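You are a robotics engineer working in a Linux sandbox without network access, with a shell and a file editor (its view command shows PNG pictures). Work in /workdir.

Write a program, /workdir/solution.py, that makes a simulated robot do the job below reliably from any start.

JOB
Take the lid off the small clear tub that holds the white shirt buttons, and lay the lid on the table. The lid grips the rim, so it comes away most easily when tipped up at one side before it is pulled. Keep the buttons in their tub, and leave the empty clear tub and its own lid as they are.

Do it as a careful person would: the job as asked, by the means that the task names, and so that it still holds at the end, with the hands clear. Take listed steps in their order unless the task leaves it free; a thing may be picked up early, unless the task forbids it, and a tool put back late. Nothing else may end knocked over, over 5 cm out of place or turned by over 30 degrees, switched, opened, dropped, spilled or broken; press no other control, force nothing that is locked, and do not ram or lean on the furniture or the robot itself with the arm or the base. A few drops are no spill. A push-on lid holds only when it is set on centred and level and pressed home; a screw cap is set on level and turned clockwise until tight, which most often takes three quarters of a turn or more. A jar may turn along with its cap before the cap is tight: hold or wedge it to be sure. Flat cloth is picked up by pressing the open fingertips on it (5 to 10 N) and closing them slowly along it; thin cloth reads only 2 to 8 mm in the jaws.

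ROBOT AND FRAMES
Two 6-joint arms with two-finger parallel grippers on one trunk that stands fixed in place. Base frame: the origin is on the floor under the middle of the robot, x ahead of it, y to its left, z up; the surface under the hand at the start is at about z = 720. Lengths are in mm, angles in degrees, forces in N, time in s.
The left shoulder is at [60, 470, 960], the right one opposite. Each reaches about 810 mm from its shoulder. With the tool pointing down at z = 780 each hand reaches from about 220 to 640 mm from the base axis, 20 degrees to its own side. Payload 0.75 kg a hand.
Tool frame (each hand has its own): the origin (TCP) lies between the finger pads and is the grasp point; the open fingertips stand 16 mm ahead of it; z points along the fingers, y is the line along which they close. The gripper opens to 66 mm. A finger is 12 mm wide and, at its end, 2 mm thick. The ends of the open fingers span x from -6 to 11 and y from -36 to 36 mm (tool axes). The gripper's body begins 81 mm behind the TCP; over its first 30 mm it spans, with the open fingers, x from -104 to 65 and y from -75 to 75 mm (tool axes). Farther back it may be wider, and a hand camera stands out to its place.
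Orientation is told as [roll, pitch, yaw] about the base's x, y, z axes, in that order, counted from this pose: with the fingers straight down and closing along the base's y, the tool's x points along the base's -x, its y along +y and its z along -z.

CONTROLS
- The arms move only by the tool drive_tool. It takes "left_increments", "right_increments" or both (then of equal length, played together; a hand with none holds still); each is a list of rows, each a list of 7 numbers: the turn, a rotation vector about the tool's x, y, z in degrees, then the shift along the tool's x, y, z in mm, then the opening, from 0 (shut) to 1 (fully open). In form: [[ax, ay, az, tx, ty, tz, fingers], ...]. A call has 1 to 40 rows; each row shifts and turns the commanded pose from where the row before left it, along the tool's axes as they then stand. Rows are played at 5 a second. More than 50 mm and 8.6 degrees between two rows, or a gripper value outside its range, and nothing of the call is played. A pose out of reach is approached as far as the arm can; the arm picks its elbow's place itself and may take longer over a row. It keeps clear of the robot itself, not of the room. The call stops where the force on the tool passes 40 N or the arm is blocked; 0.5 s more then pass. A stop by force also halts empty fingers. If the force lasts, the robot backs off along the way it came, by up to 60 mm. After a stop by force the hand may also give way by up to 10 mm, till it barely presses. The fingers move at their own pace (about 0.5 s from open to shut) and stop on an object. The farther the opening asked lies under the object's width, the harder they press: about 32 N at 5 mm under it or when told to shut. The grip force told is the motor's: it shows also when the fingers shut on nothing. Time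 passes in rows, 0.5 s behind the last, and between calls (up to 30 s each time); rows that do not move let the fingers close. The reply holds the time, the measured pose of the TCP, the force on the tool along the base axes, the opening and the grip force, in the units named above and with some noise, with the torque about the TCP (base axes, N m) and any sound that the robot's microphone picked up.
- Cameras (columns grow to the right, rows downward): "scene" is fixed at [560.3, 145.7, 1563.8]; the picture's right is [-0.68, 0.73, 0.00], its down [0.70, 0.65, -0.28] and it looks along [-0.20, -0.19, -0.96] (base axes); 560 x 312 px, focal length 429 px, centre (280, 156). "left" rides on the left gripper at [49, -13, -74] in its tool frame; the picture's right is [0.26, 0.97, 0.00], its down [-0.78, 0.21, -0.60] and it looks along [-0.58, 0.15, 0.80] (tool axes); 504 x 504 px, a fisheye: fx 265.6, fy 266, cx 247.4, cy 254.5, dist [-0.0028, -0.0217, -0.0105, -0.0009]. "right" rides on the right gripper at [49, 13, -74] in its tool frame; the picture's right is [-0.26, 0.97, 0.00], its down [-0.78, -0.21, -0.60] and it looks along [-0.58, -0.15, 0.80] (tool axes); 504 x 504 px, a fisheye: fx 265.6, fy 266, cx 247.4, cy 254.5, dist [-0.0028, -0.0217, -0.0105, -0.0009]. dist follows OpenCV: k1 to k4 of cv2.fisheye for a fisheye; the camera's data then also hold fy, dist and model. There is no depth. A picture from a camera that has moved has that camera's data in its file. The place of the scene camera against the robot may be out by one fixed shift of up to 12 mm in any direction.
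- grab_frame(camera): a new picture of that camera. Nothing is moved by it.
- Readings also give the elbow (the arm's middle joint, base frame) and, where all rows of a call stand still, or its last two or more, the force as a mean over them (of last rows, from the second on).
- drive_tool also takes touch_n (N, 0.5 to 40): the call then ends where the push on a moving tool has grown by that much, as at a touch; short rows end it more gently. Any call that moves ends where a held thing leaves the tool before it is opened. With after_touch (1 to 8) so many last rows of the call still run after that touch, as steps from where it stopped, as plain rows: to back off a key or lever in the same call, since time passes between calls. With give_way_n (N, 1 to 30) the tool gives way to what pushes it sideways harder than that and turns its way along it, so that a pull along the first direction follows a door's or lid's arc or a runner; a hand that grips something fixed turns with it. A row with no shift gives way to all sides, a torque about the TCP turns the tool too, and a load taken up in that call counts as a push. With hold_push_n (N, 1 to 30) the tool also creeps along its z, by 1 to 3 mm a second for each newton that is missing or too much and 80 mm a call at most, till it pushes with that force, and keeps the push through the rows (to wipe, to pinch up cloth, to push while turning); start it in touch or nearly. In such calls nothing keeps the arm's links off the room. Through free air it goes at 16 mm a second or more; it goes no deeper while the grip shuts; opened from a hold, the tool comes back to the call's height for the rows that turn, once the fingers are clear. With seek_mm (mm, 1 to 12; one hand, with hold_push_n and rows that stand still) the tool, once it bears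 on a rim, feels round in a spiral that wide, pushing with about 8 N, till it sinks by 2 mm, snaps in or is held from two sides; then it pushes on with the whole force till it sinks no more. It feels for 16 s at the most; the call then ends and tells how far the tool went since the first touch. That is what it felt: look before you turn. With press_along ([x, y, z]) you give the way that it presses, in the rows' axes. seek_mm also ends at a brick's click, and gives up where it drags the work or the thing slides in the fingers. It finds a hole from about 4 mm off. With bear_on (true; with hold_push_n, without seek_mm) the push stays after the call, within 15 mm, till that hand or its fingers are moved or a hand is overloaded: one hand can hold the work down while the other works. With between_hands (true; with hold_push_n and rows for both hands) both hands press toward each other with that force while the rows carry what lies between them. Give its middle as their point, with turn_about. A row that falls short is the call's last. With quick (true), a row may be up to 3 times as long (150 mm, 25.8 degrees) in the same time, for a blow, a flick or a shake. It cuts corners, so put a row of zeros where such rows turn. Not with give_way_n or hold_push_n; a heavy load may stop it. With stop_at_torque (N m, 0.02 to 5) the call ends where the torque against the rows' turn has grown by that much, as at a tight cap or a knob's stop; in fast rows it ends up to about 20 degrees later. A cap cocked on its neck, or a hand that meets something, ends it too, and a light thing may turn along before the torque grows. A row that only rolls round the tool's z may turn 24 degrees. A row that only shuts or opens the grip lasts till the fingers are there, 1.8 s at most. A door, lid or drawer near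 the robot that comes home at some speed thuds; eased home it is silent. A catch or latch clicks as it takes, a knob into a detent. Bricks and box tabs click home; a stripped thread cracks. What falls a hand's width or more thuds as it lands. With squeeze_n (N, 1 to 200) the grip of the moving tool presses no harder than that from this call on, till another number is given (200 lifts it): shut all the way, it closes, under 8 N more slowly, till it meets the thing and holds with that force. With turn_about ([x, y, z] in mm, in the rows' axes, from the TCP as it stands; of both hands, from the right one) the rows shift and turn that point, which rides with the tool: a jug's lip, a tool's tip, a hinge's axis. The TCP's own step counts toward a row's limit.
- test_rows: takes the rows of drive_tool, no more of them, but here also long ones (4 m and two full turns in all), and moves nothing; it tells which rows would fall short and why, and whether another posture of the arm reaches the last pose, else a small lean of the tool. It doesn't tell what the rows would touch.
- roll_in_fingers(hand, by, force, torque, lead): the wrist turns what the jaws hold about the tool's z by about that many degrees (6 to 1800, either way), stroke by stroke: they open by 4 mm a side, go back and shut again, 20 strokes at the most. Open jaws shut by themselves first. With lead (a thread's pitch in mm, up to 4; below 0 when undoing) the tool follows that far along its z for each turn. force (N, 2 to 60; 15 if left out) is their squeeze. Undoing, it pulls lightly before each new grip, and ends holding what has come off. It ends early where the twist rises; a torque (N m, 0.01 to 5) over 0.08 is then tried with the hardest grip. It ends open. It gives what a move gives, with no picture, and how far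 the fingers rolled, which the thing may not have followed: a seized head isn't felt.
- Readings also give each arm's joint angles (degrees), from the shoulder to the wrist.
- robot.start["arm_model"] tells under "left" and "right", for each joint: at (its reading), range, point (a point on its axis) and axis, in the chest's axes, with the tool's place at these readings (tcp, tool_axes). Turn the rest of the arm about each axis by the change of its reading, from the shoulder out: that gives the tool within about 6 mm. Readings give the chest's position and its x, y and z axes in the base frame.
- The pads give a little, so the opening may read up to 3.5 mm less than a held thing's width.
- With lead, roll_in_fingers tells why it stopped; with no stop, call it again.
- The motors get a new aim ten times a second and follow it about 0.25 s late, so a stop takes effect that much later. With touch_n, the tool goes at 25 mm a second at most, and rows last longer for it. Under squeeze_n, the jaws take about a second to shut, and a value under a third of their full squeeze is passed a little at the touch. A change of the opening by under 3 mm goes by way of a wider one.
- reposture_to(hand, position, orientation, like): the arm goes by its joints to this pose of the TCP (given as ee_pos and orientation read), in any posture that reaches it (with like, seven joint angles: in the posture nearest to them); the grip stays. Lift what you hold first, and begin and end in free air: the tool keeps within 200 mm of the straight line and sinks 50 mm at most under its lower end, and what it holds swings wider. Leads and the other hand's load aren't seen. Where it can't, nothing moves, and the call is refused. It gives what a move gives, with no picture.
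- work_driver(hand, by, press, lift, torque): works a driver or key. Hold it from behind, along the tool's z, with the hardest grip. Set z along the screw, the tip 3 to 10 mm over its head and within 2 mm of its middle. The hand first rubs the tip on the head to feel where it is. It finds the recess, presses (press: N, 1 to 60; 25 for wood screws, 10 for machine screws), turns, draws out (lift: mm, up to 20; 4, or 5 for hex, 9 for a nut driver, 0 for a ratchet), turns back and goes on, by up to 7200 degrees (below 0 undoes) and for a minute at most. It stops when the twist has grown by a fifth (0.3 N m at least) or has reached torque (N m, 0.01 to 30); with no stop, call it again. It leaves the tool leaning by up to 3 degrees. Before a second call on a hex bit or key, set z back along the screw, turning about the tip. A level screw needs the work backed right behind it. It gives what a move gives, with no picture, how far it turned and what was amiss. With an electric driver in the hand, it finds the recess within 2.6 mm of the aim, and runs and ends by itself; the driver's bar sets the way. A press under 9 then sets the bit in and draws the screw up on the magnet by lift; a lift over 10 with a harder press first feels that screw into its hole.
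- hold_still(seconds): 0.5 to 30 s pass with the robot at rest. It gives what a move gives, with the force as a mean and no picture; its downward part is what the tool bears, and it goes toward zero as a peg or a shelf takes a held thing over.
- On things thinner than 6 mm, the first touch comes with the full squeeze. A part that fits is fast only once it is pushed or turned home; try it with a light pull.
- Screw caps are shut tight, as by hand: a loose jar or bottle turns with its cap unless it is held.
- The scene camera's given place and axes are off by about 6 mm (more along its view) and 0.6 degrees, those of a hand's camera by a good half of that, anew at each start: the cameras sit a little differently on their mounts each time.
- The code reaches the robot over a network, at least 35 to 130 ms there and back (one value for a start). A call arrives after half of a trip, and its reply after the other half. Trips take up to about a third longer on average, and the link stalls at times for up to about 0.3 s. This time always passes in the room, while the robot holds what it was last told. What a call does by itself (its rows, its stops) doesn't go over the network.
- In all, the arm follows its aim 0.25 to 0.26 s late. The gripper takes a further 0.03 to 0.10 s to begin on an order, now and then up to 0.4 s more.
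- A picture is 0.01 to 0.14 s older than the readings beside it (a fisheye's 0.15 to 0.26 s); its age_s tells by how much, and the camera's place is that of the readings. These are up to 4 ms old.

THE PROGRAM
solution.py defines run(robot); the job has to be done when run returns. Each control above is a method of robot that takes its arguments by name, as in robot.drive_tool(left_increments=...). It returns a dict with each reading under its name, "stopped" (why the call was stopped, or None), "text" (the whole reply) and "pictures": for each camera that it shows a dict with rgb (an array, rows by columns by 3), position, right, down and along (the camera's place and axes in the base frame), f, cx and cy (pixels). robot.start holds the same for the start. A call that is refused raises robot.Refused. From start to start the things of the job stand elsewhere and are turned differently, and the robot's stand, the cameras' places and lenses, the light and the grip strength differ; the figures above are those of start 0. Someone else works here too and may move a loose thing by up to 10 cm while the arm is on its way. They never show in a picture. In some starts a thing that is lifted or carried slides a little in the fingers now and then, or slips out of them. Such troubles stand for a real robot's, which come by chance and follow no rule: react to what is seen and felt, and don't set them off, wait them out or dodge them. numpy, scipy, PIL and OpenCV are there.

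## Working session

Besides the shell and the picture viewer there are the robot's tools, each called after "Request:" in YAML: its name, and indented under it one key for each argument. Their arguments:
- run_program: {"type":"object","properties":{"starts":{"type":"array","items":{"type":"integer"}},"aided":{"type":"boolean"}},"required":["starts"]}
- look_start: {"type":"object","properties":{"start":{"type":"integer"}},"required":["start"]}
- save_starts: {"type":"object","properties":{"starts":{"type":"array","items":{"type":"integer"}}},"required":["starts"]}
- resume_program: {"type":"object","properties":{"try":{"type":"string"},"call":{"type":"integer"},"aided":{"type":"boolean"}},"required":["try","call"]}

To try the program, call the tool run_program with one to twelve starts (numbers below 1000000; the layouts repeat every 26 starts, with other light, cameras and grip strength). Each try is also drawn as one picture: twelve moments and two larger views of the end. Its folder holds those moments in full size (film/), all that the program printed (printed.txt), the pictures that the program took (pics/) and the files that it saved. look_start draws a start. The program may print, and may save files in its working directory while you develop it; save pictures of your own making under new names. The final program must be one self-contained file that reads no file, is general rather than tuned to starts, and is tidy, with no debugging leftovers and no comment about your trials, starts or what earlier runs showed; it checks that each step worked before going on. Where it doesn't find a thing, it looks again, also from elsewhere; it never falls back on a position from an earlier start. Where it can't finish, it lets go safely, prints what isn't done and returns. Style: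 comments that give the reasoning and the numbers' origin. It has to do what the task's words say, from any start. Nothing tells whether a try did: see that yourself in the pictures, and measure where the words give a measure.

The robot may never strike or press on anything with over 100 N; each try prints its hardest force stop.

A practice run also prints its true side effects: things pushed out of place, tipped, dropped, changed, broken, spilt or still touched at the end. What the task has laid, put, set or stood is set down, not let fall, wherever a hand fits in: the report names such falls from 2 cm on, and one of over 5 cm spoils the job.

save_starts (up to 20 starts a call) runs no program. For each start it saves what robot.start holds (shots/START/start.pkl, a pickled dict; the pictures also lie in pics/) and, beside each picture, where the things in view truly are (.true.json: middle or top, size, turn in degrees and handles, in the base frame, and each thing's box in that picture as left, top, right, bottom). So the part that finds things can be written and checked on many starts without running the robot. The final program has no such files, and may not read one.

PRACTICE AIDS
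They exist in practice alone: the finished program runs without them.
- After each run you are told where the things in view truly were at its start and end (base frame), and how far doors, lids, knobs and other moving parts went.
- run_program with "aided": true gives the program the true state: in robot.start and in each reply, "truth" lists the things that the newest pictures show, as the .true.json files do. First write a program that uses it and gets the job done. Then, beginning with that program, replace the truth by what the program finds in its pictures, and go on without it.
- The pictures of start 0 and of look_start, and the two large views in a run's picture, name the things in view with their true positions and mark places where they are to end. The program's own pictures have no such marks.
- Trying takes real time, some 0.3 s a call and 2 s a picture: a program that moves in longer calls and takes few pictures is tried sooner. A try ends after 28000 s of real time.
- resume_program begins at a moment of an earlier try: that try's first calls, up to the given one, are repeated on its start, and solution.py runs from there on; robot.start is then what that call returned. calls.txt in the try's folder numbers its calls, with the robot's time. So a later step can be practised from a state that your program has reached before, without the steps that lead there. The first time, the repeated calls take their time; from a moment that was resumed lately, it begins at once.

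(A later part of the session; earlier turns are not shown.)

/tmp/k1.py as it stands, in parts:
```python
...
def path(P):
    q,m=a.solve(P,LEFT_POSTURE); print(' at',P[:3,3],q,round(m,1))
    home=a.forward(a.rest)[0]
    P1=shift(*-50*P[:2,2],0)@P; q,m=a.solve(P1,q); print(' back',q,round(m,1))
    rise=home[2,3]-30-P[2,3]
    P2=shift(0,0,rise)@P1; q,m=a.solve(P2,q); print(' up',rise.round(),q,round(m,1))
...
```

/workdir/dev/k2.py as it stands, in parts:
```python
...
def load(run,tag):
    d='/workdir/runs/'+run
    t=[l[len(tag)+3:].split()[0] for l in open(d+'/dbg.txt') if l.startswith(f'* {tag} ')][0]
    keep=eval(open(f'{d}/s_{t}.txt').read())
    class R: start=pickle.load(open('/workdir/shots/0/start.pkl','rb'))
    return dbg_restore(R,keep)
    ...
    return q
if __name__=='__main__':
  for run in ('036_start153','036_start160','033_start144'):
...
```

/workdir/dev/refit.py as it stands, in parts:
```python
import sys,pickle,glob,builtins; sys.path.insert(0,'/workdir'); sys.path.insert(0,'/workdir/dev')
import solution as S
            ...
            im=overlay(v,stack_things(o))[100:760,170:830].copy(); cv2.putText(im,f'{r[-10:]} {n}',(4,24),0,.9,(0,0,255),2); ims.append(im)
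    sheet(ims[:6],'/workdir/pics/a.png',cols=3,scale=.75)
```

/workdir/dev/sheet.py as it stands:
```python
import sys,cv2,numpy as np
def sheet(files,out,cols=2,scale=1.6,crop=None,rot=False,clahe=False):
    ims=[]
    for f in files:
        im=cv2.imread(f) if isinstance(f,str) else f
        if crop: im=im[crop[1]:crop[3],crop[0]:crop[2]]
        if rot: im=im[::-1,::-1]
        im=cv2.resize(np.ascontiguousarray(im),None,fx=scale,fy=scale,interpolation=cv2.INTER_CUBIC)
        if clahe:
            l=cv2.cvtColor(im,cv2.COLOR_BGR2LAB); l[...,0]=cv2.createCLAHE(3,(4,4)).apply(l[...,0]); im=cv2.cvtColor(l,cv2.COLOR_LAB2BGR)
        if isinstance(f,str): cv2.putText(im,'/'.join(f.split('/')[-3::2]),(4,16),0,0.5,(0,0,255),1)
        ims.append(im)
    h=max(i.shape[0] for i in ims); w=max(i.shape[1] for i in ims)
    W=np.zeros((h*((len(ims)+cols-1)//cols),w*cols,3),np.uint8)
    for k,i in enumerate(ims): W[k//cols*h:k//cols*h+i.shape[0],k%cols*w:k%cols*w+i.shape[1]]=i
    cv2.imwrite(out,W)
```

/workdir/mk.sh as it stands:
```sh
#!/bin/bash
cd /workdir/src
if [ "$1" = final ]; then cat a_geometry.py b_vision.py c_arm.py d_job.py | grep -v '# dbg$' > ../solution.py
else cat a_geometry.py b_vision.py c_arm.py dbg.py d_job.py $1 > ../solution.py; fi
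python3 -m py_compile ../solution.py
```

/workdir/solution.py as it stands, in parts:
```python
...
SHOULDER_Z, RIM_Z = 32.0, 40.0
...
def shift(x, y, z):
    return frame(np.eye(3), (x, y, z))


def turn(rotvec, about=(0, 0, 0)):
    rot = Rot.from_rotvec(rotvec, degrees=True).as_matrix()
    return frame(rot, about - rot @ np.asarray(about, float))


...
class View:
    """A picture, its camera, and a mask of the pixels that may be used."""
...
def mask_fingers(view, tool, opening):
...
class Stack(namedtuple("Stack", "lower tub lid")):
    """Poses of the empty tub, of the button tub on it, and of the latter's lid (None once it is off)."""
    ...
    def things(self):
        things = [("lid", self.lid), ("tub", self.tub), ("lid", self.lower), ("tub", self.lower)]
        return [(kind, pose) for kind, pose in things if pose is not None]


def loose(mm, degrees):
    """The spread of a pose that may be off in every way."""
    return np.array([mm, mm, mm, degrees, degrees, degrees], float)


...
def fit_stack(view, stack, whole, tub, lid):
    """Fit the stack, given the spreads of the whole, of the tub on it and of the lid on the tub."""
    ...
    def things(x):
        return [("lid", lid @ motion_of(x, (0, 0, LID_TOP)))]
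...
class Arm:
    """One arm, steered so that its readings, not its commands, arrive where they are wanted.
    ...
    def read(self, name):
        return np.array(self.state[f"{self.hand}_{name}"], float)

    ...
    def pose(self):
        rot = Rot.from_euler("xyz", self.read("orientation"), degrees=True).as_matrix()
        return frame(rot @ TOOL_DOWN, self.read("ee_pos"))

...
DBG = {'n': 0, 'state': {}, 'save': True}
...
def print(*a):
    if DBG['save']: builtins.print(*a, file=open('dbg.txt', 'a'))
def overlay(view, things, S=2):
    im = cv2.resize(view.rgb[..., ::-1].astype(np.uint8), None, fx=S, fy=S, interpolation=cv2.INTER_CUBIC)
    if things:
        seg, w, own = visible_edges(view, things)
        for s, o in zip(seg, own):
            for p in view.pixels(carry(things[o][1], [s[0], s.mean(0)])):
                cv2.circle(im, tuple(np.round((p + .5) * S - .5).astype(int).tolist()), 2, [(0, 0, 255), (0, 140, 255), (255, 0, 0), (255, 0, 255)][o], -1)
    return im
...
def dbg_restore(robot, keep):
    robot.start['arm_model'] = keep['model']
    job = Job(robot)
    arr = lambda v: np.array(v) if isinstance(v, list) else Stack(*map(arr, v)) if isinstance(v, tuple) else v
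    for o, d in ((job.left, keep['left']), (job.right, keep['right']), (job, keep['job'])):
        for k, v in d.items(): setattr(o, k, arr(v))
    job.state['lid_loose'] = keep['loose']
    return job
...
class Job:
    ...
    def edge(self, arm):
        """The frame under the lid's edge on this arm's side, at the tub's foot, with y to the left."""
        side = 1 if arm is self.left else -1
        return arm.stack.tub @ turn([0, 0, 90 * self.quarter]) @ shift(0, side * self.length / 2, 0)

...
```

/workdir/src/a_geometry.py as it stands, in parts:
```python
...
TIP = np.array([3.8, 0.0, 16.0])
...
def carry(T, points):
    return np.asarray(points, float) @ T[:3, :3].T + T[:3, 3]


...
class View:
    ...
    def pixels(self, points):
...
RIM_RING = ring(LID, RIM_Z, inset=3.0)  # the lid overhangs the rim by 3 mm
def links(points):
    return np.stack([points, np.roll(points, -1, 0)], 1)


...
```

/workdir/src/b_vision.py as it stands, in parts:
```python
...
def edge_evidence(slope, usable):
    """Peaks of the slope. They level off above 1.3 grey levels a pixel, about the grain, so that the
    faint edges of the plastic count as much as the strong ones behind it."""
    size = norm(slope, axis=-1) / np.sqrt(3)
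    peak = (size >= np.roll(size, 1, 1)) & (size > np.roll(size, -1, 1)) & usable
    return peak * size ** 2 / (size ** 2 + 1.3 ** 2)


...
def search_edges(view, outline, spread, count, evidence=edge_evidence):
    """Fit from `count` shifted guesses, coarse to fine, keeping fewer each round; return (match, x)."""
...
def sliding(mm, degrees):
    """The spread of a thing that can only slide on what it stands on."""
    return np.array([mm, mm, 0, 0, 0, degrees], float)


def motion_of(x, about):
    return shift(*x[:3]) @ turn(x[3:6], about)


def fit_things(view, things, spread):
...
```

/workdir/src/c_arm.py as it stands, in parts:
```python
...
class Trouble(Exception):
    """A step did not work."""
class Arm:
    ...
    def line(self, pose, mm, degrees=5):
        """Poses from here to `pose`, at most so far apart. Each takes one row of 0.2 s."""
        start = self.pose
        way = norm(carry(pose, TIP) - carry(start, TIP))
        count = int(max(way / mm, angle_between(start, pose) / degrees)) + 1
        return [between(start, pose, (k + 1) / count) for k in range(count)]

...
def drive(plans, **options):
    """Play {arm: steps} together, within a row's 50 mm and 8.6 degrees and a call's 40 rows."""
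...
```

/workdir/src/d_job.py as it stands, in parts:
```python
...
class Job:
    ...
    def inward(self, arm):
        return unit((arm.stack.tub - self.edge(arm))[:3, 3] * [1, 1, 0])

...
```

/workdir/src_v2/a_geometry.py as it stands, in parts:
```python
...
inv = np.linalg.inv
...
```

```bash
cd /workdir && for s in 150 151 152; do echo == $s; grep -v '^fit\|^gap\|^mount' runs/041_start$s/dbg.txt | sed -n '/hooked/,$p' | sed 's/ [0-9.]* L \[.*//; s/| S .*//; s/^ *T://' | cut -c1-70 | head -62 | tr '\n' ';' ; echo; done
```

```text
== 150
* hooked; tub 560 25 792 y0 t14 | lid 560 21 810 y0 t14 ;* slid;jam 20.1;* jammed; tub 568 15 797 y1 t17 | lid 568 9 815 y1 t17 ;* unh; tub 560 19 793 y2 t14 | lid 559 15 811 y2 t14 ;* unh; tub 555 19 791 y2 t13 | lid 554 15 809 y2 t13 ;* unh; tub 554 22 782 y3 t0 | lid 554 22 801 y3 t0 ;Setback: the tub came along with the lid;* touch;* 5N;* 8N;* full; tub 555 32 794 y2 t5 | lid 555 34 812 y2 t5 ;    >> heard: pop;* pried;* off; tub 554 28 782 y2 t0 | lid 555 28 802 y3 t0 ;* nudged;* blocked;* under;* hooked; tub 555 17 787 y3 t8 | lid 557 15 810 y1 t10 ;* slid;jam 11.9;* jammed; tub 559 9 796 y3 t12 | lid 560 8 816 y2 t13 ;* unh; tub 549 12 791 y4 t8 | lid 551 10 813 y4 t11 ;* unh; tub 548 18 782 y3 t0 | lid 553 14 805 y2 t2 ;* unh; tub 547 18 782 y3 t0 | lid 553 14 805 y2 t3 ;Setback: the tub came along with the lid; tub 547 18 782 y3 t0 | lid 552 14 804 y2 t4 ;* nudged; tub 547 22 782 y3 t0 | lid 552 24 803 y1 t4 ;* blocked; tub 547 23 782 y3 t0 | lid 552 24 803 y1 t4 ;* under;* hooked; tub 547 16 782 y5 t0 | lid 553 15 809 y4 t9 ;* slid;jam 0.2;* slid;jam 1.0;* narrow; tub 547 16 782 y5 t0 | lid 554 11 818 y3 t19 ;* pinched;* lifted;Setback: no free table is to be seen beside the tub;Setback: no free table is to be seen beside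 the tub;Setback: no free table is to be seen beside the tub;Setback: no free table is to be seen beside the tub;* put; tub 547 16 782 y5 t0 | lid 557 54 811 y2 t11 ;* put; tub 547 16 782 y5 t0 | lid 556 54 802 y4 t4 ;
== 151
* hooked; tub 561 72 782 y0 t0 | lid 561 72 801 y0 t0 ;* slid;jam 0.9;* slid;jam 1.3;* narrow;* pinched;Setback: the finger missed the lid;* nudged; tub 560 73 783 y0 t1 | lid 560 74 801 y0 t1 ;* blocked; tub 560 73 782 y0 t0 | lid 560 73 801 y0 t0 ;* under;* hooked; tub 560 67 788 y1 t10 | lid 560 64 807 y1 t10 ;* slid;jam 16.7;* jammed; tub 567 60 795 y3 t17 | lid 567 54 813 y3 t17 ;* unh; tub 554 62 788 y5 t12 | lid 553 58 806 y5 t12 ;* unh; tub 553 65 786 y8 t9 | lid 553 62 805 y8 t9 ;* unh; tub 553 65 782 y8 t0 | lid 553 65 801 y8 t0 ;Setback: the tub came along with the lid;* nudged; tub 552 68 782 y8 t0 | lid 552 68 801 y8 t0 ;* blocked;* under;* hooked; tub 552 63 789 y8 t14 | lid 552 58 807 y8 t14 ;* slid;jam 2.4;* slid;jam 2.1;* narrow; tub 552 -9 761 y1 t30 | lid 552 -19 778 y1 t30 ;* pinched;Setback: the finger missed the lid; tub 571 9 747 y-5 t14 | lid 567 9 765 y-5 t14 ; tub 572 10 747 y-5 t14 | lid 567 10 765 y-5 t14 ; tub 583 19 750 y12 t20 | lid 576 17 767 y12 t20 ; tub 583 19 750 y12 t21 | lid 577 17 767 y12 t21 ;Setback: the right camera does not show the tubs where they should be; tub 577 4 740 y27 t0 ;Setback: the left hand cannot reach where it is needed;Setback: the left hand cannot reach where it is needed;Not done: the lid is still on the tub.;
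== 152
* hooked; tub 560 35 792 y1 t13 | lid 560 31 810 y1 t13 ;* slid;jam 18.8;* jammed; tub 567 26 795 y0 t16 | lid 567 21 813 y0 t16 ;    >> heard: snap;* unh; tub 564 30 782 y0 t0 | lid 564 30 801 y0 t0 ;* unh;* unh;Setback: the tub came along with the lid;* touch;* 5N;* 8N;* full; tub 568 35 794 y0 t1 | lid 568 35 813 y0 t1 ;    >> heard: pop;* pried;* off; tub 569 31 782 y-1 t0 | lid 569 30 802 y1 t0 ;* nudged;* blocked;* under;* hooked; tub 572 24 790 y0 t9 | lid 572 22 810 y-2 t8 ;* slid;jam 14.0;* jammed; tub 578 19 798 y-1 t16 | lid 578 14 818 y-3 t17 ;* unh; tub 575 26 782 y-2 t0 | lid 575 21 803 y-3 t3 ;* unh;* unh; tub 575 27 782 y-2 t0 | lid 575 21 803 y-3 t3 ;Setback: the tub came along with the lid; tub 575 27 782 y-2 t0 | lid 575 22 803 y-3 t3 ;* nudged; tub 574 32 782 y-2 t0 | lid 574 33 802 y-2 t0 ;* blocked;* under;* hooked; tub 576 14 782 y-2 t0 | lid 576 14 810 y-2 t9 ;* slid;jam -0.7;* slid;jam -0.8;* narrow; tub 576 15 782 y-2 t0 | lid 578 12 819 y-3 t19 ;* pinched;* lifted;Setback: no free table is to be seen beside the tub;Setback: no free table is to be seen beside the tub;Setback: no free table is to be seen beside the tub;Setback: no free table is to be seen beside the tub;* put; tub 576 15 782 y-2 t0 | lid 578 62 810 y0 t11 ;* put; tub 576 15 782 y-2 t0 | lid 577 61 800 y1 t0 ;* put;Not done: the lid is not lying on the table.;
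```

```bash
cd /workdir && ./mk.sh && ls runs/041_start150/pics | head -40 | tr '\n' ' '; f=$(ls runs/041_start150/pics/*left.json | sed -n 6p); echo; cut -c1-700 $f | tr -d ' \n' | cut -c1-700; echo; grep -n grab runs/041_start150/calls.txt | head -16 | tr '\n' ';'; grep -n '^\* hooked' runs/041_start150/dbg.txt | cut -c1-30
```

```text
000_left.json 000_left.png 000_right.json 000_right.png 000_scene.json 000_scene.png 001_scene.json 001_scene.png 004_left.json 004_left.png 007_left.json 007_left.png 009_right.json 009_right.png 012_right.json 012_right.png 015_right.json 015_right.png 018_right.json 018_right.png 023_right.json 023_right.png 030_left.json 030_left.png 034_left.json 034_left.png 041_left.json 041_left.png 043_left.json 043_left.png 046_left.json 046_left.png 048_left.json 048_left.png 050_left.json 050_left.png 062_scene.json 062_scene.png 065_left.json 065_left.png 
{"position":[498.5,145.5,860.2],"right":[-0.2633,0.1904,-0.9457],"down":[0.7302,0.68,-0.0664],"along":[0.6304,-0.7081,-0.3181],"f":265.6,"cx":247.4,"cy":254.5,"fy":266.0,"dist":[-0.0028,-0.0217,-0.0105,-0.0009],"model":"fisheye","age_s":0.242}

1:1 0.1 s grab_frame;3:3 6.8 s grab_frame;5:5 11.9 s grab_frame;7:7 16.1 s grab_frame;9:9 20.8 s grab_frame;12:12 25.0 s grab_frame;14:14 28.8 s grab_frame;18:18 35.2 s grab_frame;24:24 45.0 s grab_frame;27:27 50.3 s grab_frame;32:32 60.2 s grab_frame;34:34 62.8 s grab_frame;36:36 67.4 s grab_frame;38:38 68.8 s grab_frame;40:40 71.6 s grab_frame;49:49 87.5 s grab_frame;18:* hooked 60.1 L [ 4.5 51.9 
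57:* hooked 190.9 L [ 6.5 46.5
85:* hooked 281.9 L [ 3.  51.6
```

```bash
cd /workdir && nproc && cat > dev/t6.py <<'E'
import sys,glob,json,re,os
os.environ['OMP_NUM_THREADS']=os.environ['OPENBLAS_NUM_THREADS']='1'
sys.path.insert(0,'/workdir'); sys.path.insert(0,'/workdir/dev')
import solution as S, numpy as np, pickle
from solution import *
import builtins; print=builtins.print
from sheet import sheet
S.DBG['save']=False
st=pickle.load(open('/workdir/shots/0/start.pkl','rb'))
MNT=inv(Arm(None,'left',dict(st)).pose)@View(st['pictures']['left']).pose
def cases():
    for d in sorted(glob.glob('/workdir/runs/03[2-5]*')+glob.glob('/workdir/runs/04*')):
        L=open(d+'/dbg.txt').read().splitlines()
        if not any('T: tub' in l for l in L): continue
        grabs=[float(l.split()[1]) for l in open(d+'/calls.txt') if 'grab' in l]
        pics=[p for p in sorted(glob.glob(d+'/pics/*.png')) if '/000_' not in p]
        if len(pics)!=len(grabs): continue
        for i,l in enumerate(L):
            if l.startswith('* hooked'):
                t=l.split()[2]; k=next(j for j,g in enumerate(grabs) if g>=float(t)-.05)
                T=[x for x in L[:i+2] if 'T: tub' in x][-1]
                yield d,t,pics[k],T.split('| S')[0][9:]
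def load(c):
    d,t,p,T=c
    class R: start=dict(st)
    job=dbg_restore(R,eval(open(f'{d}/s_{t}.txt').read())); a=job.left
    pic=json.load(open(p[:-4]+'.json')); pic['rgb']=cv2.imread(p)[...,::-1]
    v=View(pic); tool=v.pose@inv(MNT); v.pose=shift(*tool[:3,:3]@a.mount)@v.pose; mask_fingers(v,tool,30)
    return job,v
def one(c):
    job,v=load(c); a=job.left; e=job.edge(a); s=a.stack
    def tipped(deg,y,z): return e@turn([deg,0,0],(0,y,z))@inv(e)
    lid=tipped(10,-job.length,RIM_Z)@s.lid
    out=[]
    for tub in (s.tub,tipped(10,-job.length,RIM_Z)@s.tub):
        m,new=fit_stack(v,Stack(s.lower,tub,lid),loose(3,1),np.array([2,5,1,2,0,2.]),loose(1.5,1.5))
        out.append((m,new))
    best=max(out,key=lambda o:o[0])[1]
    im=overlay(v,best.things())[100:760,170:830].copy(); cv2.putText(im,c[0][-12:]+' '+c[3][:24],(4,24),0,.8,(0,0,255),2)
    tilt=[round(Rot.from_matrix((inv(n.tub)@n.lower)[:3,:3]).apply([0,0,1])[1]*57.3,1) for m,n in out]
    return f"{c[0][-12:]} {c[3]} flat {out[0][0]:.2f} tipped {out[1][0]:.2f} d {out[1][0]-out[0][0]:+.2f} {tilt[0]} {tilt[1]}",im
if __name__=='__main__':
    from multiprocessing import Pool
    r=Pool().map(one,list(cases()))
    for s,_ in r: print(s)
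    sheet([im for _,im in r][-8:],'/workdir/pics/a.png',cols=4,scale=.58)
E
time python3 dev/t6.py
```

```text
2
032_start131 tub 562 70 782 y3 t0 | lid 562 69 809 y5 t9  flat 0.37 tipped 0.37 d +0.00 1.2 8.4
032_start132 tub 561 26 782 y-2 t0 | lid 561 25 811 y0 t11  flat 0.46 tipped 0.43 d -0.04 -0.2 9.1
032_start133 tub 564 83 782 y-1 t0 | lid 564 82 809 y-1 t9  flat 0.43 tipped 0.41 d -0.03 0.6 10.1
032_start134 tub 567 72 782 y-1 t0 | lid 568 71 810 y1 t10  flat 0.42 tipped 0.38 d -0.04 2.0 9.7
032_start135 tub 560 24 782 y-2 t0 | lid 559 23 811 y0 t11  flat 0.43 tipped 0.38 d -0.06 0.5 10.9
032_start136 tub 564 72 782 y-1 t0 | lid 564 70 810 y1 t10  flat 0.44 tipped 0.42 d -0.03 -0.2 8.7
034_start146 tub 559 79 790 y0 t11 | lid 559 76 809 y0 t11  flat 0.37 tipped 0.39 d +0.02 -0.3 10.6
034_start146 tub 562 69 782 y3 t0 | lid 562 66 811 y5 t11  flat 0.39 tipped 0.34 d -0.05 -0.1 9.4
034_start149 tub 560 23 782 y0 t0 | lid 560 23 801 y0 t0  flat 0.25 tipped 0.29 d +0.04 -0.7 9.0
034_start149 tub 564 18 782 y0 t0 | lid 563 16 810 y1 t11  flat 0.42 tipped 0.36 d -0.06 2.2 7.4
035_start150 tub 560 18 782 y-1 t0 | lid 560 18 810 y-3 t10  flat 0.42 tipped 0.34 d -0.08 -0.1 8.9
035_start150 tub 560 22 782 y-1 t0 | lid 555 12 803 y2 t4  flat 0.30 tipped 0.28 d -0.01 -0.5 8.8
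035_start150 tub 559 24 782 y0 t0 | lid 555 16 803 y3 t4  flat 0.31 tipped 0.27 d -0.03 -0.5 9.4
035_start150 tub 558 27 782 y1 t0 | lid 555 19 803 y5 t4  flat 0.33 tipped 0.27 d -0.06 -0.8 8.0
035_start150 tub 557 30 782 y1 t0 | lid 554 21 803 y5 t4  flat 0.33 tipped 0.30 d -0.03 -0.6 8.8
035_start150 tub 556 31 782 y3 t0 | lid 553 23 803 y6 t4  flat 0.30 tipped 0.27 d -0.02 -0.2 7.7
035_start151 tub 563 73 782 y-1 t0 | lid 563 72 810 y0 t10  flat 0.31 tipped 0.29 d -0.01 -2.1 8.9
035_start151 tub 563 70 789 y2 t10 | lid 571 66 811 y-2 t13  flat 0.21 tipped 0.26 d +0.05 -0.3 10.1
040_start150 tub 563 24 782 y-2 t0 | lid 563 22 810 y-2 t10  flat 0.40 tipped 0.38 d -0.02 0.5 9.6
040_start151 tub 565 76 789 y2 t10 | lid 566 73 811 y0 t12  flat 0.27 tipped 0.33 d +0.06 0.0 10.5
040_start151 tub 567 68 782 y4 t0 | lid 567 65 809 y5 t10  flat 0.31 tipped 0.26 d -0.05 0.6 8.2
040_start152 tub 562 26 782 y-2 t0 | lid 561 21 810 y-4 t11  flat 0.42 tipped 0.34 d -0.08 -0.4 8.9
041_start150 tub 560 25 792 y0 t14 | lid 560 21 810 y0 t14  flat 0.26 tipped 0.35 d +0.09 2.2 10.5
041_start150 tub 555 17 787 y3 t8 | lid 557 15 810 y1 t10  flat 0.21 tipped 0.27 d +0.07 1.7 11.6
041_start150 tub 547 16 782 y5 t0 | lid 553 15 809 y4 t9  flat 0.33 tipped 0.32 d -0.00 1.2 8.7
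041_start151 tub 561 72 782 y0 t0 | lid 561 72 801 y0 t0  flat 0.27 tipped 0.27 d -0.00 0.0 7.1
041_start151 tub 560 67 788 y1 t10 | lid 560 64 807 y1 t10  flat 0.30 tipped 0.33 d +0.04 0.4 10.0
041_start151 tub 552 63 789 y8 t14 | lid 552 58 807 y8 t14  flat 0.28 tipped 0.38 d +0.10 3.2 11.4
041_start152 tub 560 35 792 y1 t13 | lid 560 31 810 y1 t13  flat 0.41 tipped 0.42 d +0.02 1.6 10.6
041_start152 tub 572 24 790 y0 t9 | lid 572 22 810 y-2 t8  flat 0.30 tipped 0.33 d +0.03 -0.3 8.8
041_start152 tub 576 14 782 y-2 t0 | lid 576 14 810 y-2 t9  flat 0.32 tipped 0.34 d +0.02 -1.2 5.8
real	0m24.038s
user	0m41.261s
sys	0m2.860s
```

View /workdir/pics/a.png

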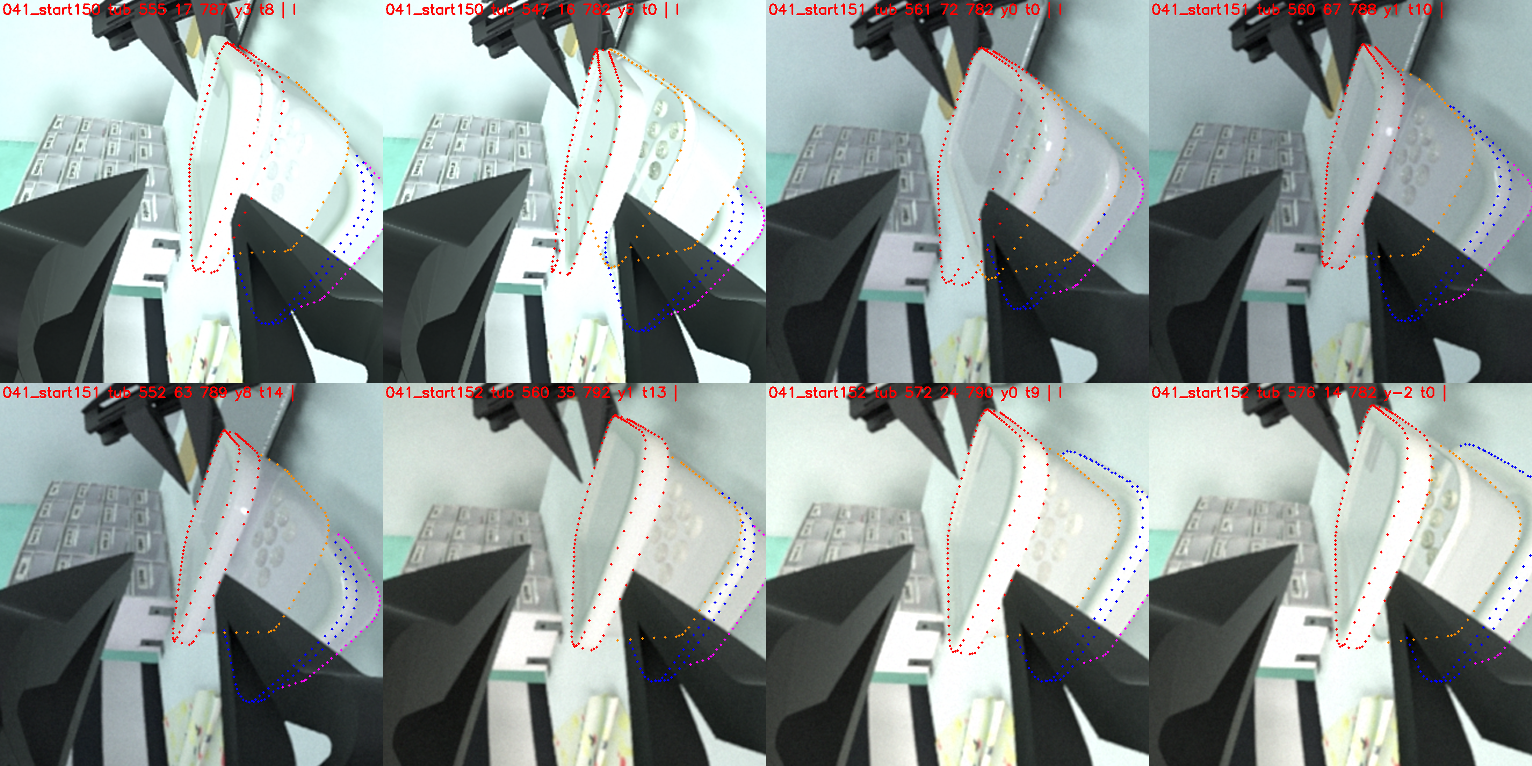

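```bash
cd /workdir && cat > dev/t7.py <<'E'
from t6 import *
def one(c):
    job,v=load(c); a=job.left; e=job.edge(a); s=a.stack
    tip=e@turn([10,0,0],(0,-job.length,RIM_Z))@inv(e)
    push=shift(*3*job.inward(a))
    r=[]
    # A: lid and tub only, rigid
    r.append([fit_things(v,lambda x:[(k,motion_of(x,s.tub[:3,3])@push@p) for k,p in(("lid",tip@s.lid),("tub",t))],np.array([3,4,2.5,1.5,1,1.5]))[0] for t in (s.tub,tip@s.tub)])
    # B: whole stack, tub slides only
    r.append([fit_stack(v,Stack(s.lower,push@t,push@tip@s.lid),loose(2,.7),sliding(3,1.5),loose(2,1.5))[0] for t in (s.tub,tip@s.tub)])
    # C: tub alone
    r.append([fit_things(v,lambda x:[("tub",motion_of(x,s.tub[:3,3])@push@t)],np.array([3,4,2,1.5,1,1.5]))[0] for t in (s.tub,tip@s.tub)])
    # D: near rim alone
    seg=carry(push@s.tub,links(RIM_RING)); seg=seg[carry(inv(e),seg.mean(1))[:,1]>-60]
    r.append([search_edges(v,lambda _:((lambda x:v.pixels(seg+x)),np.ones(len(seg))),[2,3,2],6,lambda sl,u:edge_evidence(sl/k,u))[0] for k in (1,3)])
    tt=int(re.search(r' t(\d+)',c[3]).group(1)); lt=int(re.findall(r' t(\d+)',c[3])[1])
    return ('cling' if tt>4 else 'good ' if lt>6 else 'miss ')+f" {c[0][-12:]} "+' | '.join(f"{x:.2f} {y:.2f} {y-x:+.2f}" for x,y in r)
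from multiprocessing import Pool
for s in sorted(Pool().map(one,list(cases()))): print(s)
E
cd dev && python3 t7.py
```

```text
cling 034_start146 0.30 0.38 +0.08 | 0.37 0.39 +0.03 | 0.18 0.39 +0.21 | 0.22 0.12 -0.10
cling 035_start151 0.14 0.23 +0.09 | 0.23 0.24 +0.02 | 0.16 0.25 +0.09 | 0.25 0.21 -0.04
cling 040_start151 0.11 0.20 +0.10 | 0.27 0.34 +0.08 | 0.12 0.20 +0.08 | 0.14 0.17 +0.03
cling 041_start150 0.14 0.33 +0.18 | 0.33 0.37 +0.04 | 0.19 0.39 +0.20 | 0.33 0.22 -0.10
cling 041_start150 0.20 0.19 -0.00 | 0.21 0.26 +0.05 | 0.20 0.29 +0.09 | 0.22 0.19 -0.03
cling 041_start151 0.17 0.29 +0.13 | 0.30 0.35 +0.05 | 0.18 0.30 +0.12 | 0.24 0.20 -0.04
cling 041_start151 0.22 0.32 +0.10 | 0.26 0.35 +0.09 | 0.18 0.32 +0.14 | 0.28 0.21 -0.06
cling 041_start152 0.17 0.26 +0.09 | 0.30 0.34 +0.04 | 0.21 0.33 +0.12 | 0.20 0.13 -0.07
cling 041_start152 0.35 0.41 +0.06 | 0.39 0.42 +0.03 | 0.23 0.35 +0.11 | 0.19 0.11 -0.08
good  032_start131 0.37 0.33 -0.04 | 0.40 0.37 -0.03 | 0.29 0.33 +0.04 | 0.38 0.32 -0.07
good  032_start132 0.38 0.38 +0.00 | 0.47 0.40 -0.07 | 0.27 0.41 +0.14 | 0.41 0.35 -0.06
good  032_start133 0.35 0.38 +0.03 | 0.44 0.41 -0.03 | 0.26 0.33 +0.06 | 0.28 0.23 -0.05
good  032_start134 0.33 0.34 +0.01 | 0.38 0.39 +0.01 | 0.32 0.33 +0.02 | 0.25 0.32 +0.07
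good  032_start135 0.40 0.34 -0.06 | 0.45 0.38 -0.07 | 0.26 0.37 +0.11 | 0.23 0.25 +0.03
good  032_start136 0.37 0.38 +0.01 | 0.45 0.40 -0.05 | 0.26 0.37 +0.11 | 0.27 0.31 +0.03
good  034_start146 0.32 0.31 -0.01 | 0.39 0.36 -0.03 | 0.29 0.27 -0.02 | 0.43 0.35 -0.08
good  034_start149 0.38 0.37 -0.01 | 0.42 0.38 -0.04 | 0.30 0.33 +0.03 | 0.32 0.31 -0.01
good  035_start150 0.36 0.24 -0.12 | 0.42 0.36 -0.06 | 0.31 0.33 +0.02 | 0.36 0.42 +0.06
good  035_start151 0.20 0.21 +0.00 | 0.29 0.29 +0.00 | 0.26 0.27 +0.01 | 0.42 0.40 -0.02
good  040_start150 0.28 0.29 +0.00 | 0.40 0.38 -0.02 | 0.24 0.30 +0.06 | 0.35 0.36 +0.01
good  040_start151 0.22 0.18 -0.04 | 0.31 0.26 -0.05 | 0.25 0.23 -0.03 | 0.46 0.40 -0.06
good  040_start152 0.30 0.30 +0.00 | 0.42 0.32 -0.10 | 0.27 0.22 -0.05 | 0.18 0.23 +0.05
good  041_start150 0.28 0.28 +0.00 | 0.30 0.28 -0.02 | 0.32 0.31 -0.02 | 0.36 0.40 +0.05
good  041_start152 0.25 0.28 +0.03 | 0.31 0.30 -0.01 | 0.29 0.29 -0.00 | 0.27 0.16 -0.12
miss  034_start149 0.19 0.20 +0.01 | 0.24 0.27 +0.04 | 0.33 0.17 -0.16 | 0.41 0.37 -0.04
miss  035_start150 0.23 0.17 -0.07 | 0.29 0.24 -0.05 | 0.36 0.19 -0.17 | 0.47 0.40 -0.07
miss  035_start150 0.25 0.20 -0.05 | 0.33 0.27 -0.06 | 0.35 0.15 -0.20 | 0.40 0.42 +0.02
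miss  035_start150 0.25 0.21 -0.03 | 0.30 0.24 -0.07 | 0.38 0.19 -0.18 | 0.40 0.35 -0.04
miss  035_start150 0.26 0.18 -0.08 | 0.33 0.25 -0.07 | 0.34 0.19 -0.16 | 0.47 0.41 -0.06
miss  035_start150 0.26 0.20 -0.06 | 0.30 0.23 -0.07 | 0.37 0.20 -0.17 | 0.42 0.39 -0.02
miss  041_start151 0.13 0.14 +0.02 | 0.24 0.27 +0.03 | 0.27 0.09 -0.18 | 0.56 0.54 -0.02
```

```bash
cd /workdir && cat > dev/f4.py <<'E'

_glide = Arm.glide
F = {'n': 0}
def glide(self, pose, mm=20, degrees=5, **o):
    if not (self.hand == 'left' and mm == 2 and (pose - self.pose)[2, 3] > 20): return _glide(self, pose, mm, degrees, **o)
    F['n'] += 1; lean = 0 if F['n'] % 2 else 2.5
    plan = self.plan(self.line(shift(0, -lean * 50 / 30, 20) @ pose, mm=2))
    out = []; k = 0; job = F['job']
    for n in (12, 3, 2, 2, 2, 2, 2, 2):
        if k >= len(plan): break
        drive({self: plan[k:k + n]}); k += n
        t = {x['name']: x['tilt'] for x in self.robot.grab_frame(camera='left')['truth']}
        z = carry(inv(job.edge(self)) @ self.pose, TIP + [0, 15, 0])[2]
        out.append(f"{z:.0f}:{t['shirt button tub']}/{t['shirt button tub lid']}")
        if t['shirt button tub lid'] < 3: break
    print('! rise', lean, *out)
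    self.glide(shift(0, 8, 6) @ self.pose, mm=2, learn=False)
    raise Trouble('test')
_find = Job.find
def find(self): F['job'] = self; _find(self)
Arm.glide, Job.find = glide, find
ATTEMPTS = 4
E
./mk.sh ../dev/f4.py
```

```text
(no output)
```

Request:
run_program:
  starts: [130,151,153,160]
  aided: true

```text
start 130: the program crashed; ended at 102 s after 61 calls; force stops 0; side effects: shirt button tub/cap is still touched; picture: runs/042_start130/film.png
truly, at the start (base frame, mm): shirt button tub middle [560.0, 79.0, 782.0], turned 0.0 degrees; white table top [570.0, 165.0, 720.0], turned -90.0 degrees; shirt button tub lid middle [560.0, 79.0, 801.0], turned 0.0 degrees; scale middle [383.0, -260.0, 729.0], turned -87.0 degrees; sorting tub lid middle [590.0, 80.0, 758.0], turned -90.0 degrees; scale tare button middle [300.0, -319.0, 739.0], slid to -0.0 (shut 0.0, open 2.0); sorting tub middle [590.0, 80.0, 740.0], turned -90.0 degrees; 15 mm domed button middle [486.0, 411.0, 727.0], turned -26.0 degrees; 15 mm domed button middle [499.0, 412.0, 729.0], turned 84.0 degrees; 12.5 mm button middle [508.0, 415.0, 730.0], turned -54.0 degrees; 15 mm button middle [498.0, 424.0, 730.0], turned 48.0 degrees; 12.5 mm domed button middle [540.0, 405.0, 734.0], turned -161.0 degrees; 12.5 mm button middle [520.0, 416.0, 728.0], turned -97.0 degrees; 15 mm flower button middle [515.0, 426.0, 730.0], turned 102.0 degrees; 15 mm domed button middle [547.0, 408.0, 732.0], turned 43.0 degrees; 15 mm flower button middle [531.0, 423.0, 731.0], turned -61.0 degrees
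truly, at the end (base frame, mm): shirt button tub middle [561.0, 74.0, 782.0], turned 1.0 degrees; white table top [570.0, 165.0, 720.0], turned -90.0 degrees; 11 mm shirt button middle [550.0, 113.0, 778.0], turned -6.0 degrees; shirt button tub lid middle [561.0, 74.0, 807.0], turned 3.0 degrees; 11 mm shirt button middle [563.0, 99.0, 766.0], turned 51.0 degrees; 11 mm shirt button middle [577.0, 94.0, 766.0], turned 83.0 degrees; 11 mm shirt button middle [545.0, 62.0, 766.0], turned -3.0 degrees; 11 mm shirt button middle [558.0, 62.0, 766.0], turned 75.0 degrees; 11 mm shirt button middle [573.0, 60.0, 766.0], turned 42.0 degrees; 11 mm shirt button middle [548.0, 82.0, 766.0], turned -7.0 degrees; 11 mm shirt button middle [575.0, 78.0, 766.0], turned 42.0 degrees; 11 mm shirt button middle [561.0, 77.0, 766.0], turned 58.0 degrees; sorting tub lid middle [590.0, 80.0, 758.0], turned -90.0 degrees; sorting tub middle [590.0, 80.0, 740.0], turned -90.0 degrees; 15 mm button middle [586.0, 401.0, 729.0], turned 178.0 degrees; 15 mm button middle [598.0, 406.0, 729.0], turned 77.0 degrees
truly, parts that move: scale tare button slides from 0 (shut) to 2 (open) mm: -0 at the start, -0 to -0 on the way, -0 at the end
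Traceback (most recent call last):
  File "solution.py", line 1104, in run
    if job.worked(job.remove_lid):
       ~~~~~~~~~~^^^^^^^^^^^^^^^^
  File "solution.py", line 779, in worked
    step(*args)
    ~~~~^^^^^^^
  File "solution.py", line 1092, in remove_lid
    self.take()
    ~~~~~~~~~^^
  File "solution.py", line 975, in take
    left.glide(shift(0, 0, (edge @ hook(-7, 57) - left.pose)[2, 3]) @ left.pose, mm=2, learn=False)
    ~~~~~~~~~~^^^^^^^^^^^^^^^^^^^^^^^^^^^^^^^^^^^^^^^^^^^^^^^^^^^^^^^^^^^^^^^^^^^^^^^^^^^^^^^^^^^^^
  File "solution.py", line 1131, in glide
    t = {x['name']: x['tilt'] for x in self.robot.grab_frame(camera='left')['truth']}
                    ~^^^^^^^^
KeyError: 'tilt'

start 151: the program crashed; ended at 98 s after 59 calls; force stops 0; side effects: shirt button tub/cap is still touched; picture: runs/042_start151/film.png
truly, at the start (base frame, mm): shirt button tub middle [560.0, 79.0, 782.0], turned 0.0 degrees; white table top [570.0, 165.0, 720.0], turned -90.0 degrees; scale tare button middle [487.0, -201.0, 739.0], slid to -0.0 (shut 0.0, open 2.0); thread spool middle [420.0, -291.0, 741.0], turned -90.0 degrees; shirt button tub lid middle [560.0, 79.0, 801.0], turned 0.0 degrees; 15 mm domed button middle [486.0, 411.0, 727.0], turned -26.0 degrees; 12.5 mm flower button middle [506.0, 403.0, 730.0], turned 52.0 degrees; thread spool middle [435.0, -351.0, 741.0], turned -90.0 degrees; scale middle [570.0, -141.0, 729.0], turned -87.0 degrees; 15 mm flower button middle [496.0, 410.0, 726.0], turned 81.0 degrees; 15 mm domed button middle [499.0, 412.0, 729.0], turned 84.0 degrees; 12.5 mm button middle [508.0, 415.0, 730.0], turned -54.0 degrees; 15 mm button middle [498.0, 424.0, 730.0], turned 48.0 degrees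; 12.5 mm button middle [512.0, 404.0, 726.0], turned 176.0 degrees; 10 mm button middle [486.0, 430.0, 728.0], turned -159.0 degrees; 10 mm button middle [526.0, 405.0, 731.0], turned -140.0 degrees
truly, at the end (base frame, mm): shirt button tub middle [561.0, 76.0, 782.0], turned 0.0 degrees; white table top [570.0, 165.0, 720.0], turned -90.0 degrees; 11 mm shirt button middle [546.0, 59.0, 766.0], turned -4.0 degrees; shirt button tub lid middle [561.0, 75.0, 807.0], turned 2.0 degrees; 11 mm shirt button middle [559.0, 60.0, 766.0], turned 75.0 degrees; 11 mm shirt button middle [574.0, 57.0, 766.0], turned 41.0 degrees; 11 mm shirt button middle [563.0, 92.0, 766.0], turned 50.0 degrees; 11 mm shirt button middle [549.0, 93.0, 766.0], turned -5.0 degrees; 11 mm shirt button middle [562.0, 73.0, 766.0], turned 58.0 degrees; 11 mm shirt button middle [578.0, 89.0, 766.0], turned 82.0 degrees; 11 mm shirt button middle [549.0, 78.0, 766.0], turned -7.0 degrees; 11 mm shirt button middle [575.0, 75.0, 766.0], turned 41.0 degrees; sorting tub lid middle [590.0, 80.0, 758.0], turned -90.0 degrees; sorting tub middle [590.0, 80.0, 740.0], turned -90.0 degrees; scale middle [570.0, -141.0, 729.0], turned -87.0 degrees; scale tare button middle [487.0, -201.0, 739.0], slid to -0.0 (shut 0.0, open 2.0)
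truly, parts that move: scale tare button slides from 0 (shut) to 2 (open) mm: -0 at the start, -0 to -0 on the way, -0 at the end
Traceback (most recent call last):
  File "solution.py", line 1104, in run
    if job.worked(job.remove_lid):
       ~~~~~~~~~~^^^^^^^^^^^^^^^^
  File "solution.py", line 779, in worked
    step(*args)
    ~~~~^^^^^^^
  File "solution.py", line 1092, in remove_lid
    self.take()
    ~~~~~~~~~^^
  File "solution.py", line 975, in take
    left.glide(shift(0, 0, (edge @ hook(-7, 57) - left.pose)[2, 3]) @ left.pose, mm=2, learn=False)
    ~~~~~~~~~~^^^^^^^^^^^^^^^^^^^^^^^^^^^^^^^^^^^^^^^^^^^^^^^^^^^^^^^^^^^^^^^^^^^^^^^^^^^^^^^^^^^^^
  File "solution.py", line 1131, in glide
    t = {x['name']: x['tilt'] for x in self.robot.grab_frame(camera='left')['truth']}
                    ~^^^^^^^^
KeyError: 'tilt'

start 153: the program crashed; ended at 105 s after 62 calls; force stops 0; side effects: shirt button tub/cap is still touched; picture: runs/042_start153/film.png
truly, at the start (base frame, mm): shirt button tub middle [560.0, 79.0, 782.0], turned 0.0 degrees; white table top [570.0, 165.0, 720.0], turned -90.0 degrees; 12.5 mm flower button middle [505.0, 403.0, 730.0], turned 52.0 degrees; 15 mm domed button middle [485.0, 411.0, 727.0], turned -26.0 degrees; 15 mm domed button middle [499.0, 413.0, 729.0], turned 84.0 degrees; 15 mm flower button middle [495.0, 410.0, 726.0], turned 81.0 degrees; 12.5 mm button middle [508.0, 415.0, 730.0], turned -53.0 degrees; 10 mm button middle [526.0, 405.0, 731.0], turned -140.0 degrees; 15 mm button middle [498.0, 424.0, 730.0], turned 48.0 degrees; 12.5 mm domed button middle [540.0, 405.0, 734.0], turned -161.0 degrees; 10 mm button middle [486.0, 430.0, 728.0], turned -159.0 degrees; 15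 mm flower button middle [515.0, 426.0, 730.0], turned 102.0 degrees; 12.5 mm button middle [520.0, 416.0, 728.0], turned -97.0 degrees; 15 mm flower button middle [531.0, 423.0, 731.0], turned -61.0 degrees; 15 mm domed button middle [547.0, 408.0, 732.0], turned 43.0 degrees; mixed button tub middle [543.0, 433.0, 745.0], turned -93.0 degrees
truly, at the end (base frame, mm): shirt button tub middle [564.0, 77.0, 782.0], turned -1.0 degrees; white table top [570.0, 165.0, 720.0], turned -90.0 degrees; 11 mm shirt button middle [548.0, 58.0, 766.0], turned -5.0 degrees; 11 mm shirt button middle [561.0, 58.0, 766.0], turned 73.0 degrees; 11 mm shirt button middle [576.0, 55.0, 766.0], turned 40.0 degrees; shirt button tub lid middle [564.0, 76.0, 807.0], turned -1.0 degrees; 11 mm shirt button middle [565.0, 72.0, 766.0], turned 57.0 degrees; 11 mm shirt button middle [566.0, 92.0, 766.0], turned 49.0 degrees; 11 mm shirt button middle [553.0, 93.0, 766.0], turned -7.0 degrees; 11 mm shirt button middle [578.0, 73.0, 766.0], turned 39.0 degrees; 11 mm shirt button middle [552.0, 78.0, 766.0], turned -9.0 degrees; 11 mm shirt button middle [581.0, 89.0, 766.0], turned 80.0 degrees; sorting tub lid middle [590.0, 80.0, 758.0], turned -90.0 degrees; sorting tub middle [590.0, 80.0, 740.0], turned -90.0 degrees; mixed button tub middle [543.0, 433.0, 745.0], turned -93.0 degrees; mixed button tub lid middle [547.0, 437.0, 723.0], turned -93.0 degrees
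truly, parts that move: scale tare button slides from 0 (shut) to 2 (open) mm: -0 at the start, -0 to -0 on the way, -0 at the end
Traceback (most recent call last):
  File "solution.py", line 1104, in run
    if job.worked(job.remove_lid):
       ~~~~~~~~~~^^^^^^^^^^^^^^^^
  File "solution.py", line 779, in worked
    step(*args)
    ~~~~^^^^^^^
  File "solution.py", line 1092, in remove_lid
    self.take()
    ~~~~~~~~~^^
  File "solution.py", line 975, in take
    left.glide(shift(0, 0, (edge @ hook(-7, 57) - left.pose)[2, 3]) @ left.pose, mm=2, learn=False)
    ~~~~~~~~~~^^^^^^^^^^^^^^^^^^^^^^^^^^^^^^^^^^^^^^^^^^^^^^^^^^^^^^^^^^^^^^^^^^^^^^^^^^^^^^^^^^^^^
  File "solution.py", line 1131, in glide
    t = {x['name']: x['tilt'] for x in self.robot.grab_frame(camera='left')['truth']}
                    ~^^^^^^^^
KeyError: 'tilt'

start 160: the program crashed; ended at 106 s after 60 calls; force stops 0; side effects: shirt button tub/cap is still touched; picture: runs/042_start160/film.png
truly, at the start (base frame, mm): shirt button tub middle [560.0, 79.0, 782.0], turned 0.0 degrees; white table top [570.0, 165.0, 720.0], turned -90.0 degrees; 12.5 mm flower button middle [506.0, 403.0, 730.0], turned 52.0 degrees; 15 mm domed button middle [486.0, 411.0, 727.0], turned -26.0 degrees; 15 mm domed button middle [499.0, 412.0, 729.0], turned 84.0 degrees; 12.5 mm button middle [508.0, 415.0, 730.0], turned -54.0 degrees; 12.5 mm domed button middle [540.0, 405.0, 734.0], turned -161.0 degrees; 15 mm button middle [498.0, 424.0, 730.0], turned 48.0 degrees; 12.5 mm button middle [520.0, 416.0, 728.0], turned -97.0 degrees; 15 mm domed button middle [547.0, 408.0, 732.0], turned 43.0 degrees; 10 mm button middle [486.0, 430.0, 728.0], turned -159.0 degrees; 15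 mm flower button middle [515.0, 426.0, 730.0], turned 102.0 degrees; 15 mm flower button middle [561.0, 402.0, 732.0], turned -62.0 degrees; 15 mm flower button middle [531.0, 423.0, 731.0], turned -61.0 degrees; 15 mm button middle [560.0, 402.0, 729.0], turned -164.0 degrees; mixed button tub middle [543.0, 433.0, 745.0], turned -93.0 degrees
truly, at the end (base frame, mm): shirt button tub middle [559.0, 71.0, 782.0], turned -1.0 degrees; white table top [570.0, 165.0, 720.0], turned -90.0 degrees; 11 mm shirt button middle [556.0, 54.0, 766.0], turned 74.0 degrees; shirt button tub lid middle [559.0, 71.0, 806.0], turned 1.0 degrees; 11 mm shirt button middle [543.0, 54.0, 766.0], turned -5.0 degrees; 11 mm shirt button middle [573.0, 65.0, 777.0], turned 40.0 degrees; 11 mm shirt button middle [561.0, 87.0, 766.0], turned 49.0 degrees; 11 mm shirt button middle [548.0, 89.0, 766.0], turned -6.0 degrees; 11 mm shirt button middle [576.0, 84.0, 766.0], turned 81.0 degrees; 11 mm shirt button middle [560.0, 68.0, 766.0], turned 57.0 degrees; 11 mm shirt button middle [573.0, 69.0, 766.0], turned 40.0 degrees; 11 mm shirt button middle [547.0, 73.0, 766.0], turned -8.0 degrees; sorting tub lid middle [590.0, 80.0, 758.0], turned -90.0 degrees; sorting tub middle [590.0, 80.0, 740.0], turned -90.0 degrees; 15 mm button middle [586.0, 401.0, 729.0], turned 178.0 degrees; 15 mm button middle [598.0, 406.0, 729.0], turned 77.0 degrees
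Traceback (most recent call last):
  File "solution.py", line 1104, in run
    if job.worked(job.remove_lid):
       ~~~~~~~~~~^^^^^^^^^^^^^^^^
  File "solution.py", line 779, in worked
    step(*args)
    ~~~~^^^^^^^
  File "solution.py", line 1092, in remove_lid
    self.take()
    ~~~~~~~~~^^
  File "solution.py", line 975, in take
    left.glide(shift(0, 0, (edge @ hook(-7, 57) - left.pose)[2, 3]) @ left.pose, mm=2, learn=False)
    ~~~~~~~~~~^^^^^^^^^^^^^^^^^^^^^^^^^^^^^^^^^^^^^^^^^^^^^^^^^^^^^^^^^^^^^^^^^^^^^^^^^^^^^^^^^^^^^
  File "solution.py", line 1131, in glide
    t = {x['name']: x['tilt'] for x in self.robot.grab_frame(camera='left')['truth']}
                    ~^^^^^^^^
KeyError: 'tilt'
```

```bash
cd /workdir && sed -i "s/x\['tilt'\] for/x.get('tilt') for/; s/t\['shirt button tub'\]/t.get('shirt button tub')/; s/t\['shirt button tub lid'\]/t.get('shirt button tub lid', 99)/g" dev/f4.py && ./mk.sh ../dev/f4.py && python3 - <<'E'
import cv2,glob,numpy as np
ims=[]
for r,cam in (('042_start130','left'),('042_start160','left'),('033_start139','right')):
    f=sorted(glob.glob(f'/workdir/runs/{r}/pics/*{cam}.png'))[-1]
    im=cv2.imread(f)[60:300,190:430].astype(np.float32); lo,hi=np.percentile(im,[35,99.5])
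    ims.append(cv2.resize(np.clip((im-lo)/(hi-lo)*255,0,255),None,fx=2,fy=2,interpolation=cv2.INTER_CUBIC))
cv2.imwrite('/workdir/pics/a.png',np.hstack(ims).clip(0,255).astype(np.uint8))
E
```

```text
(no output)
```

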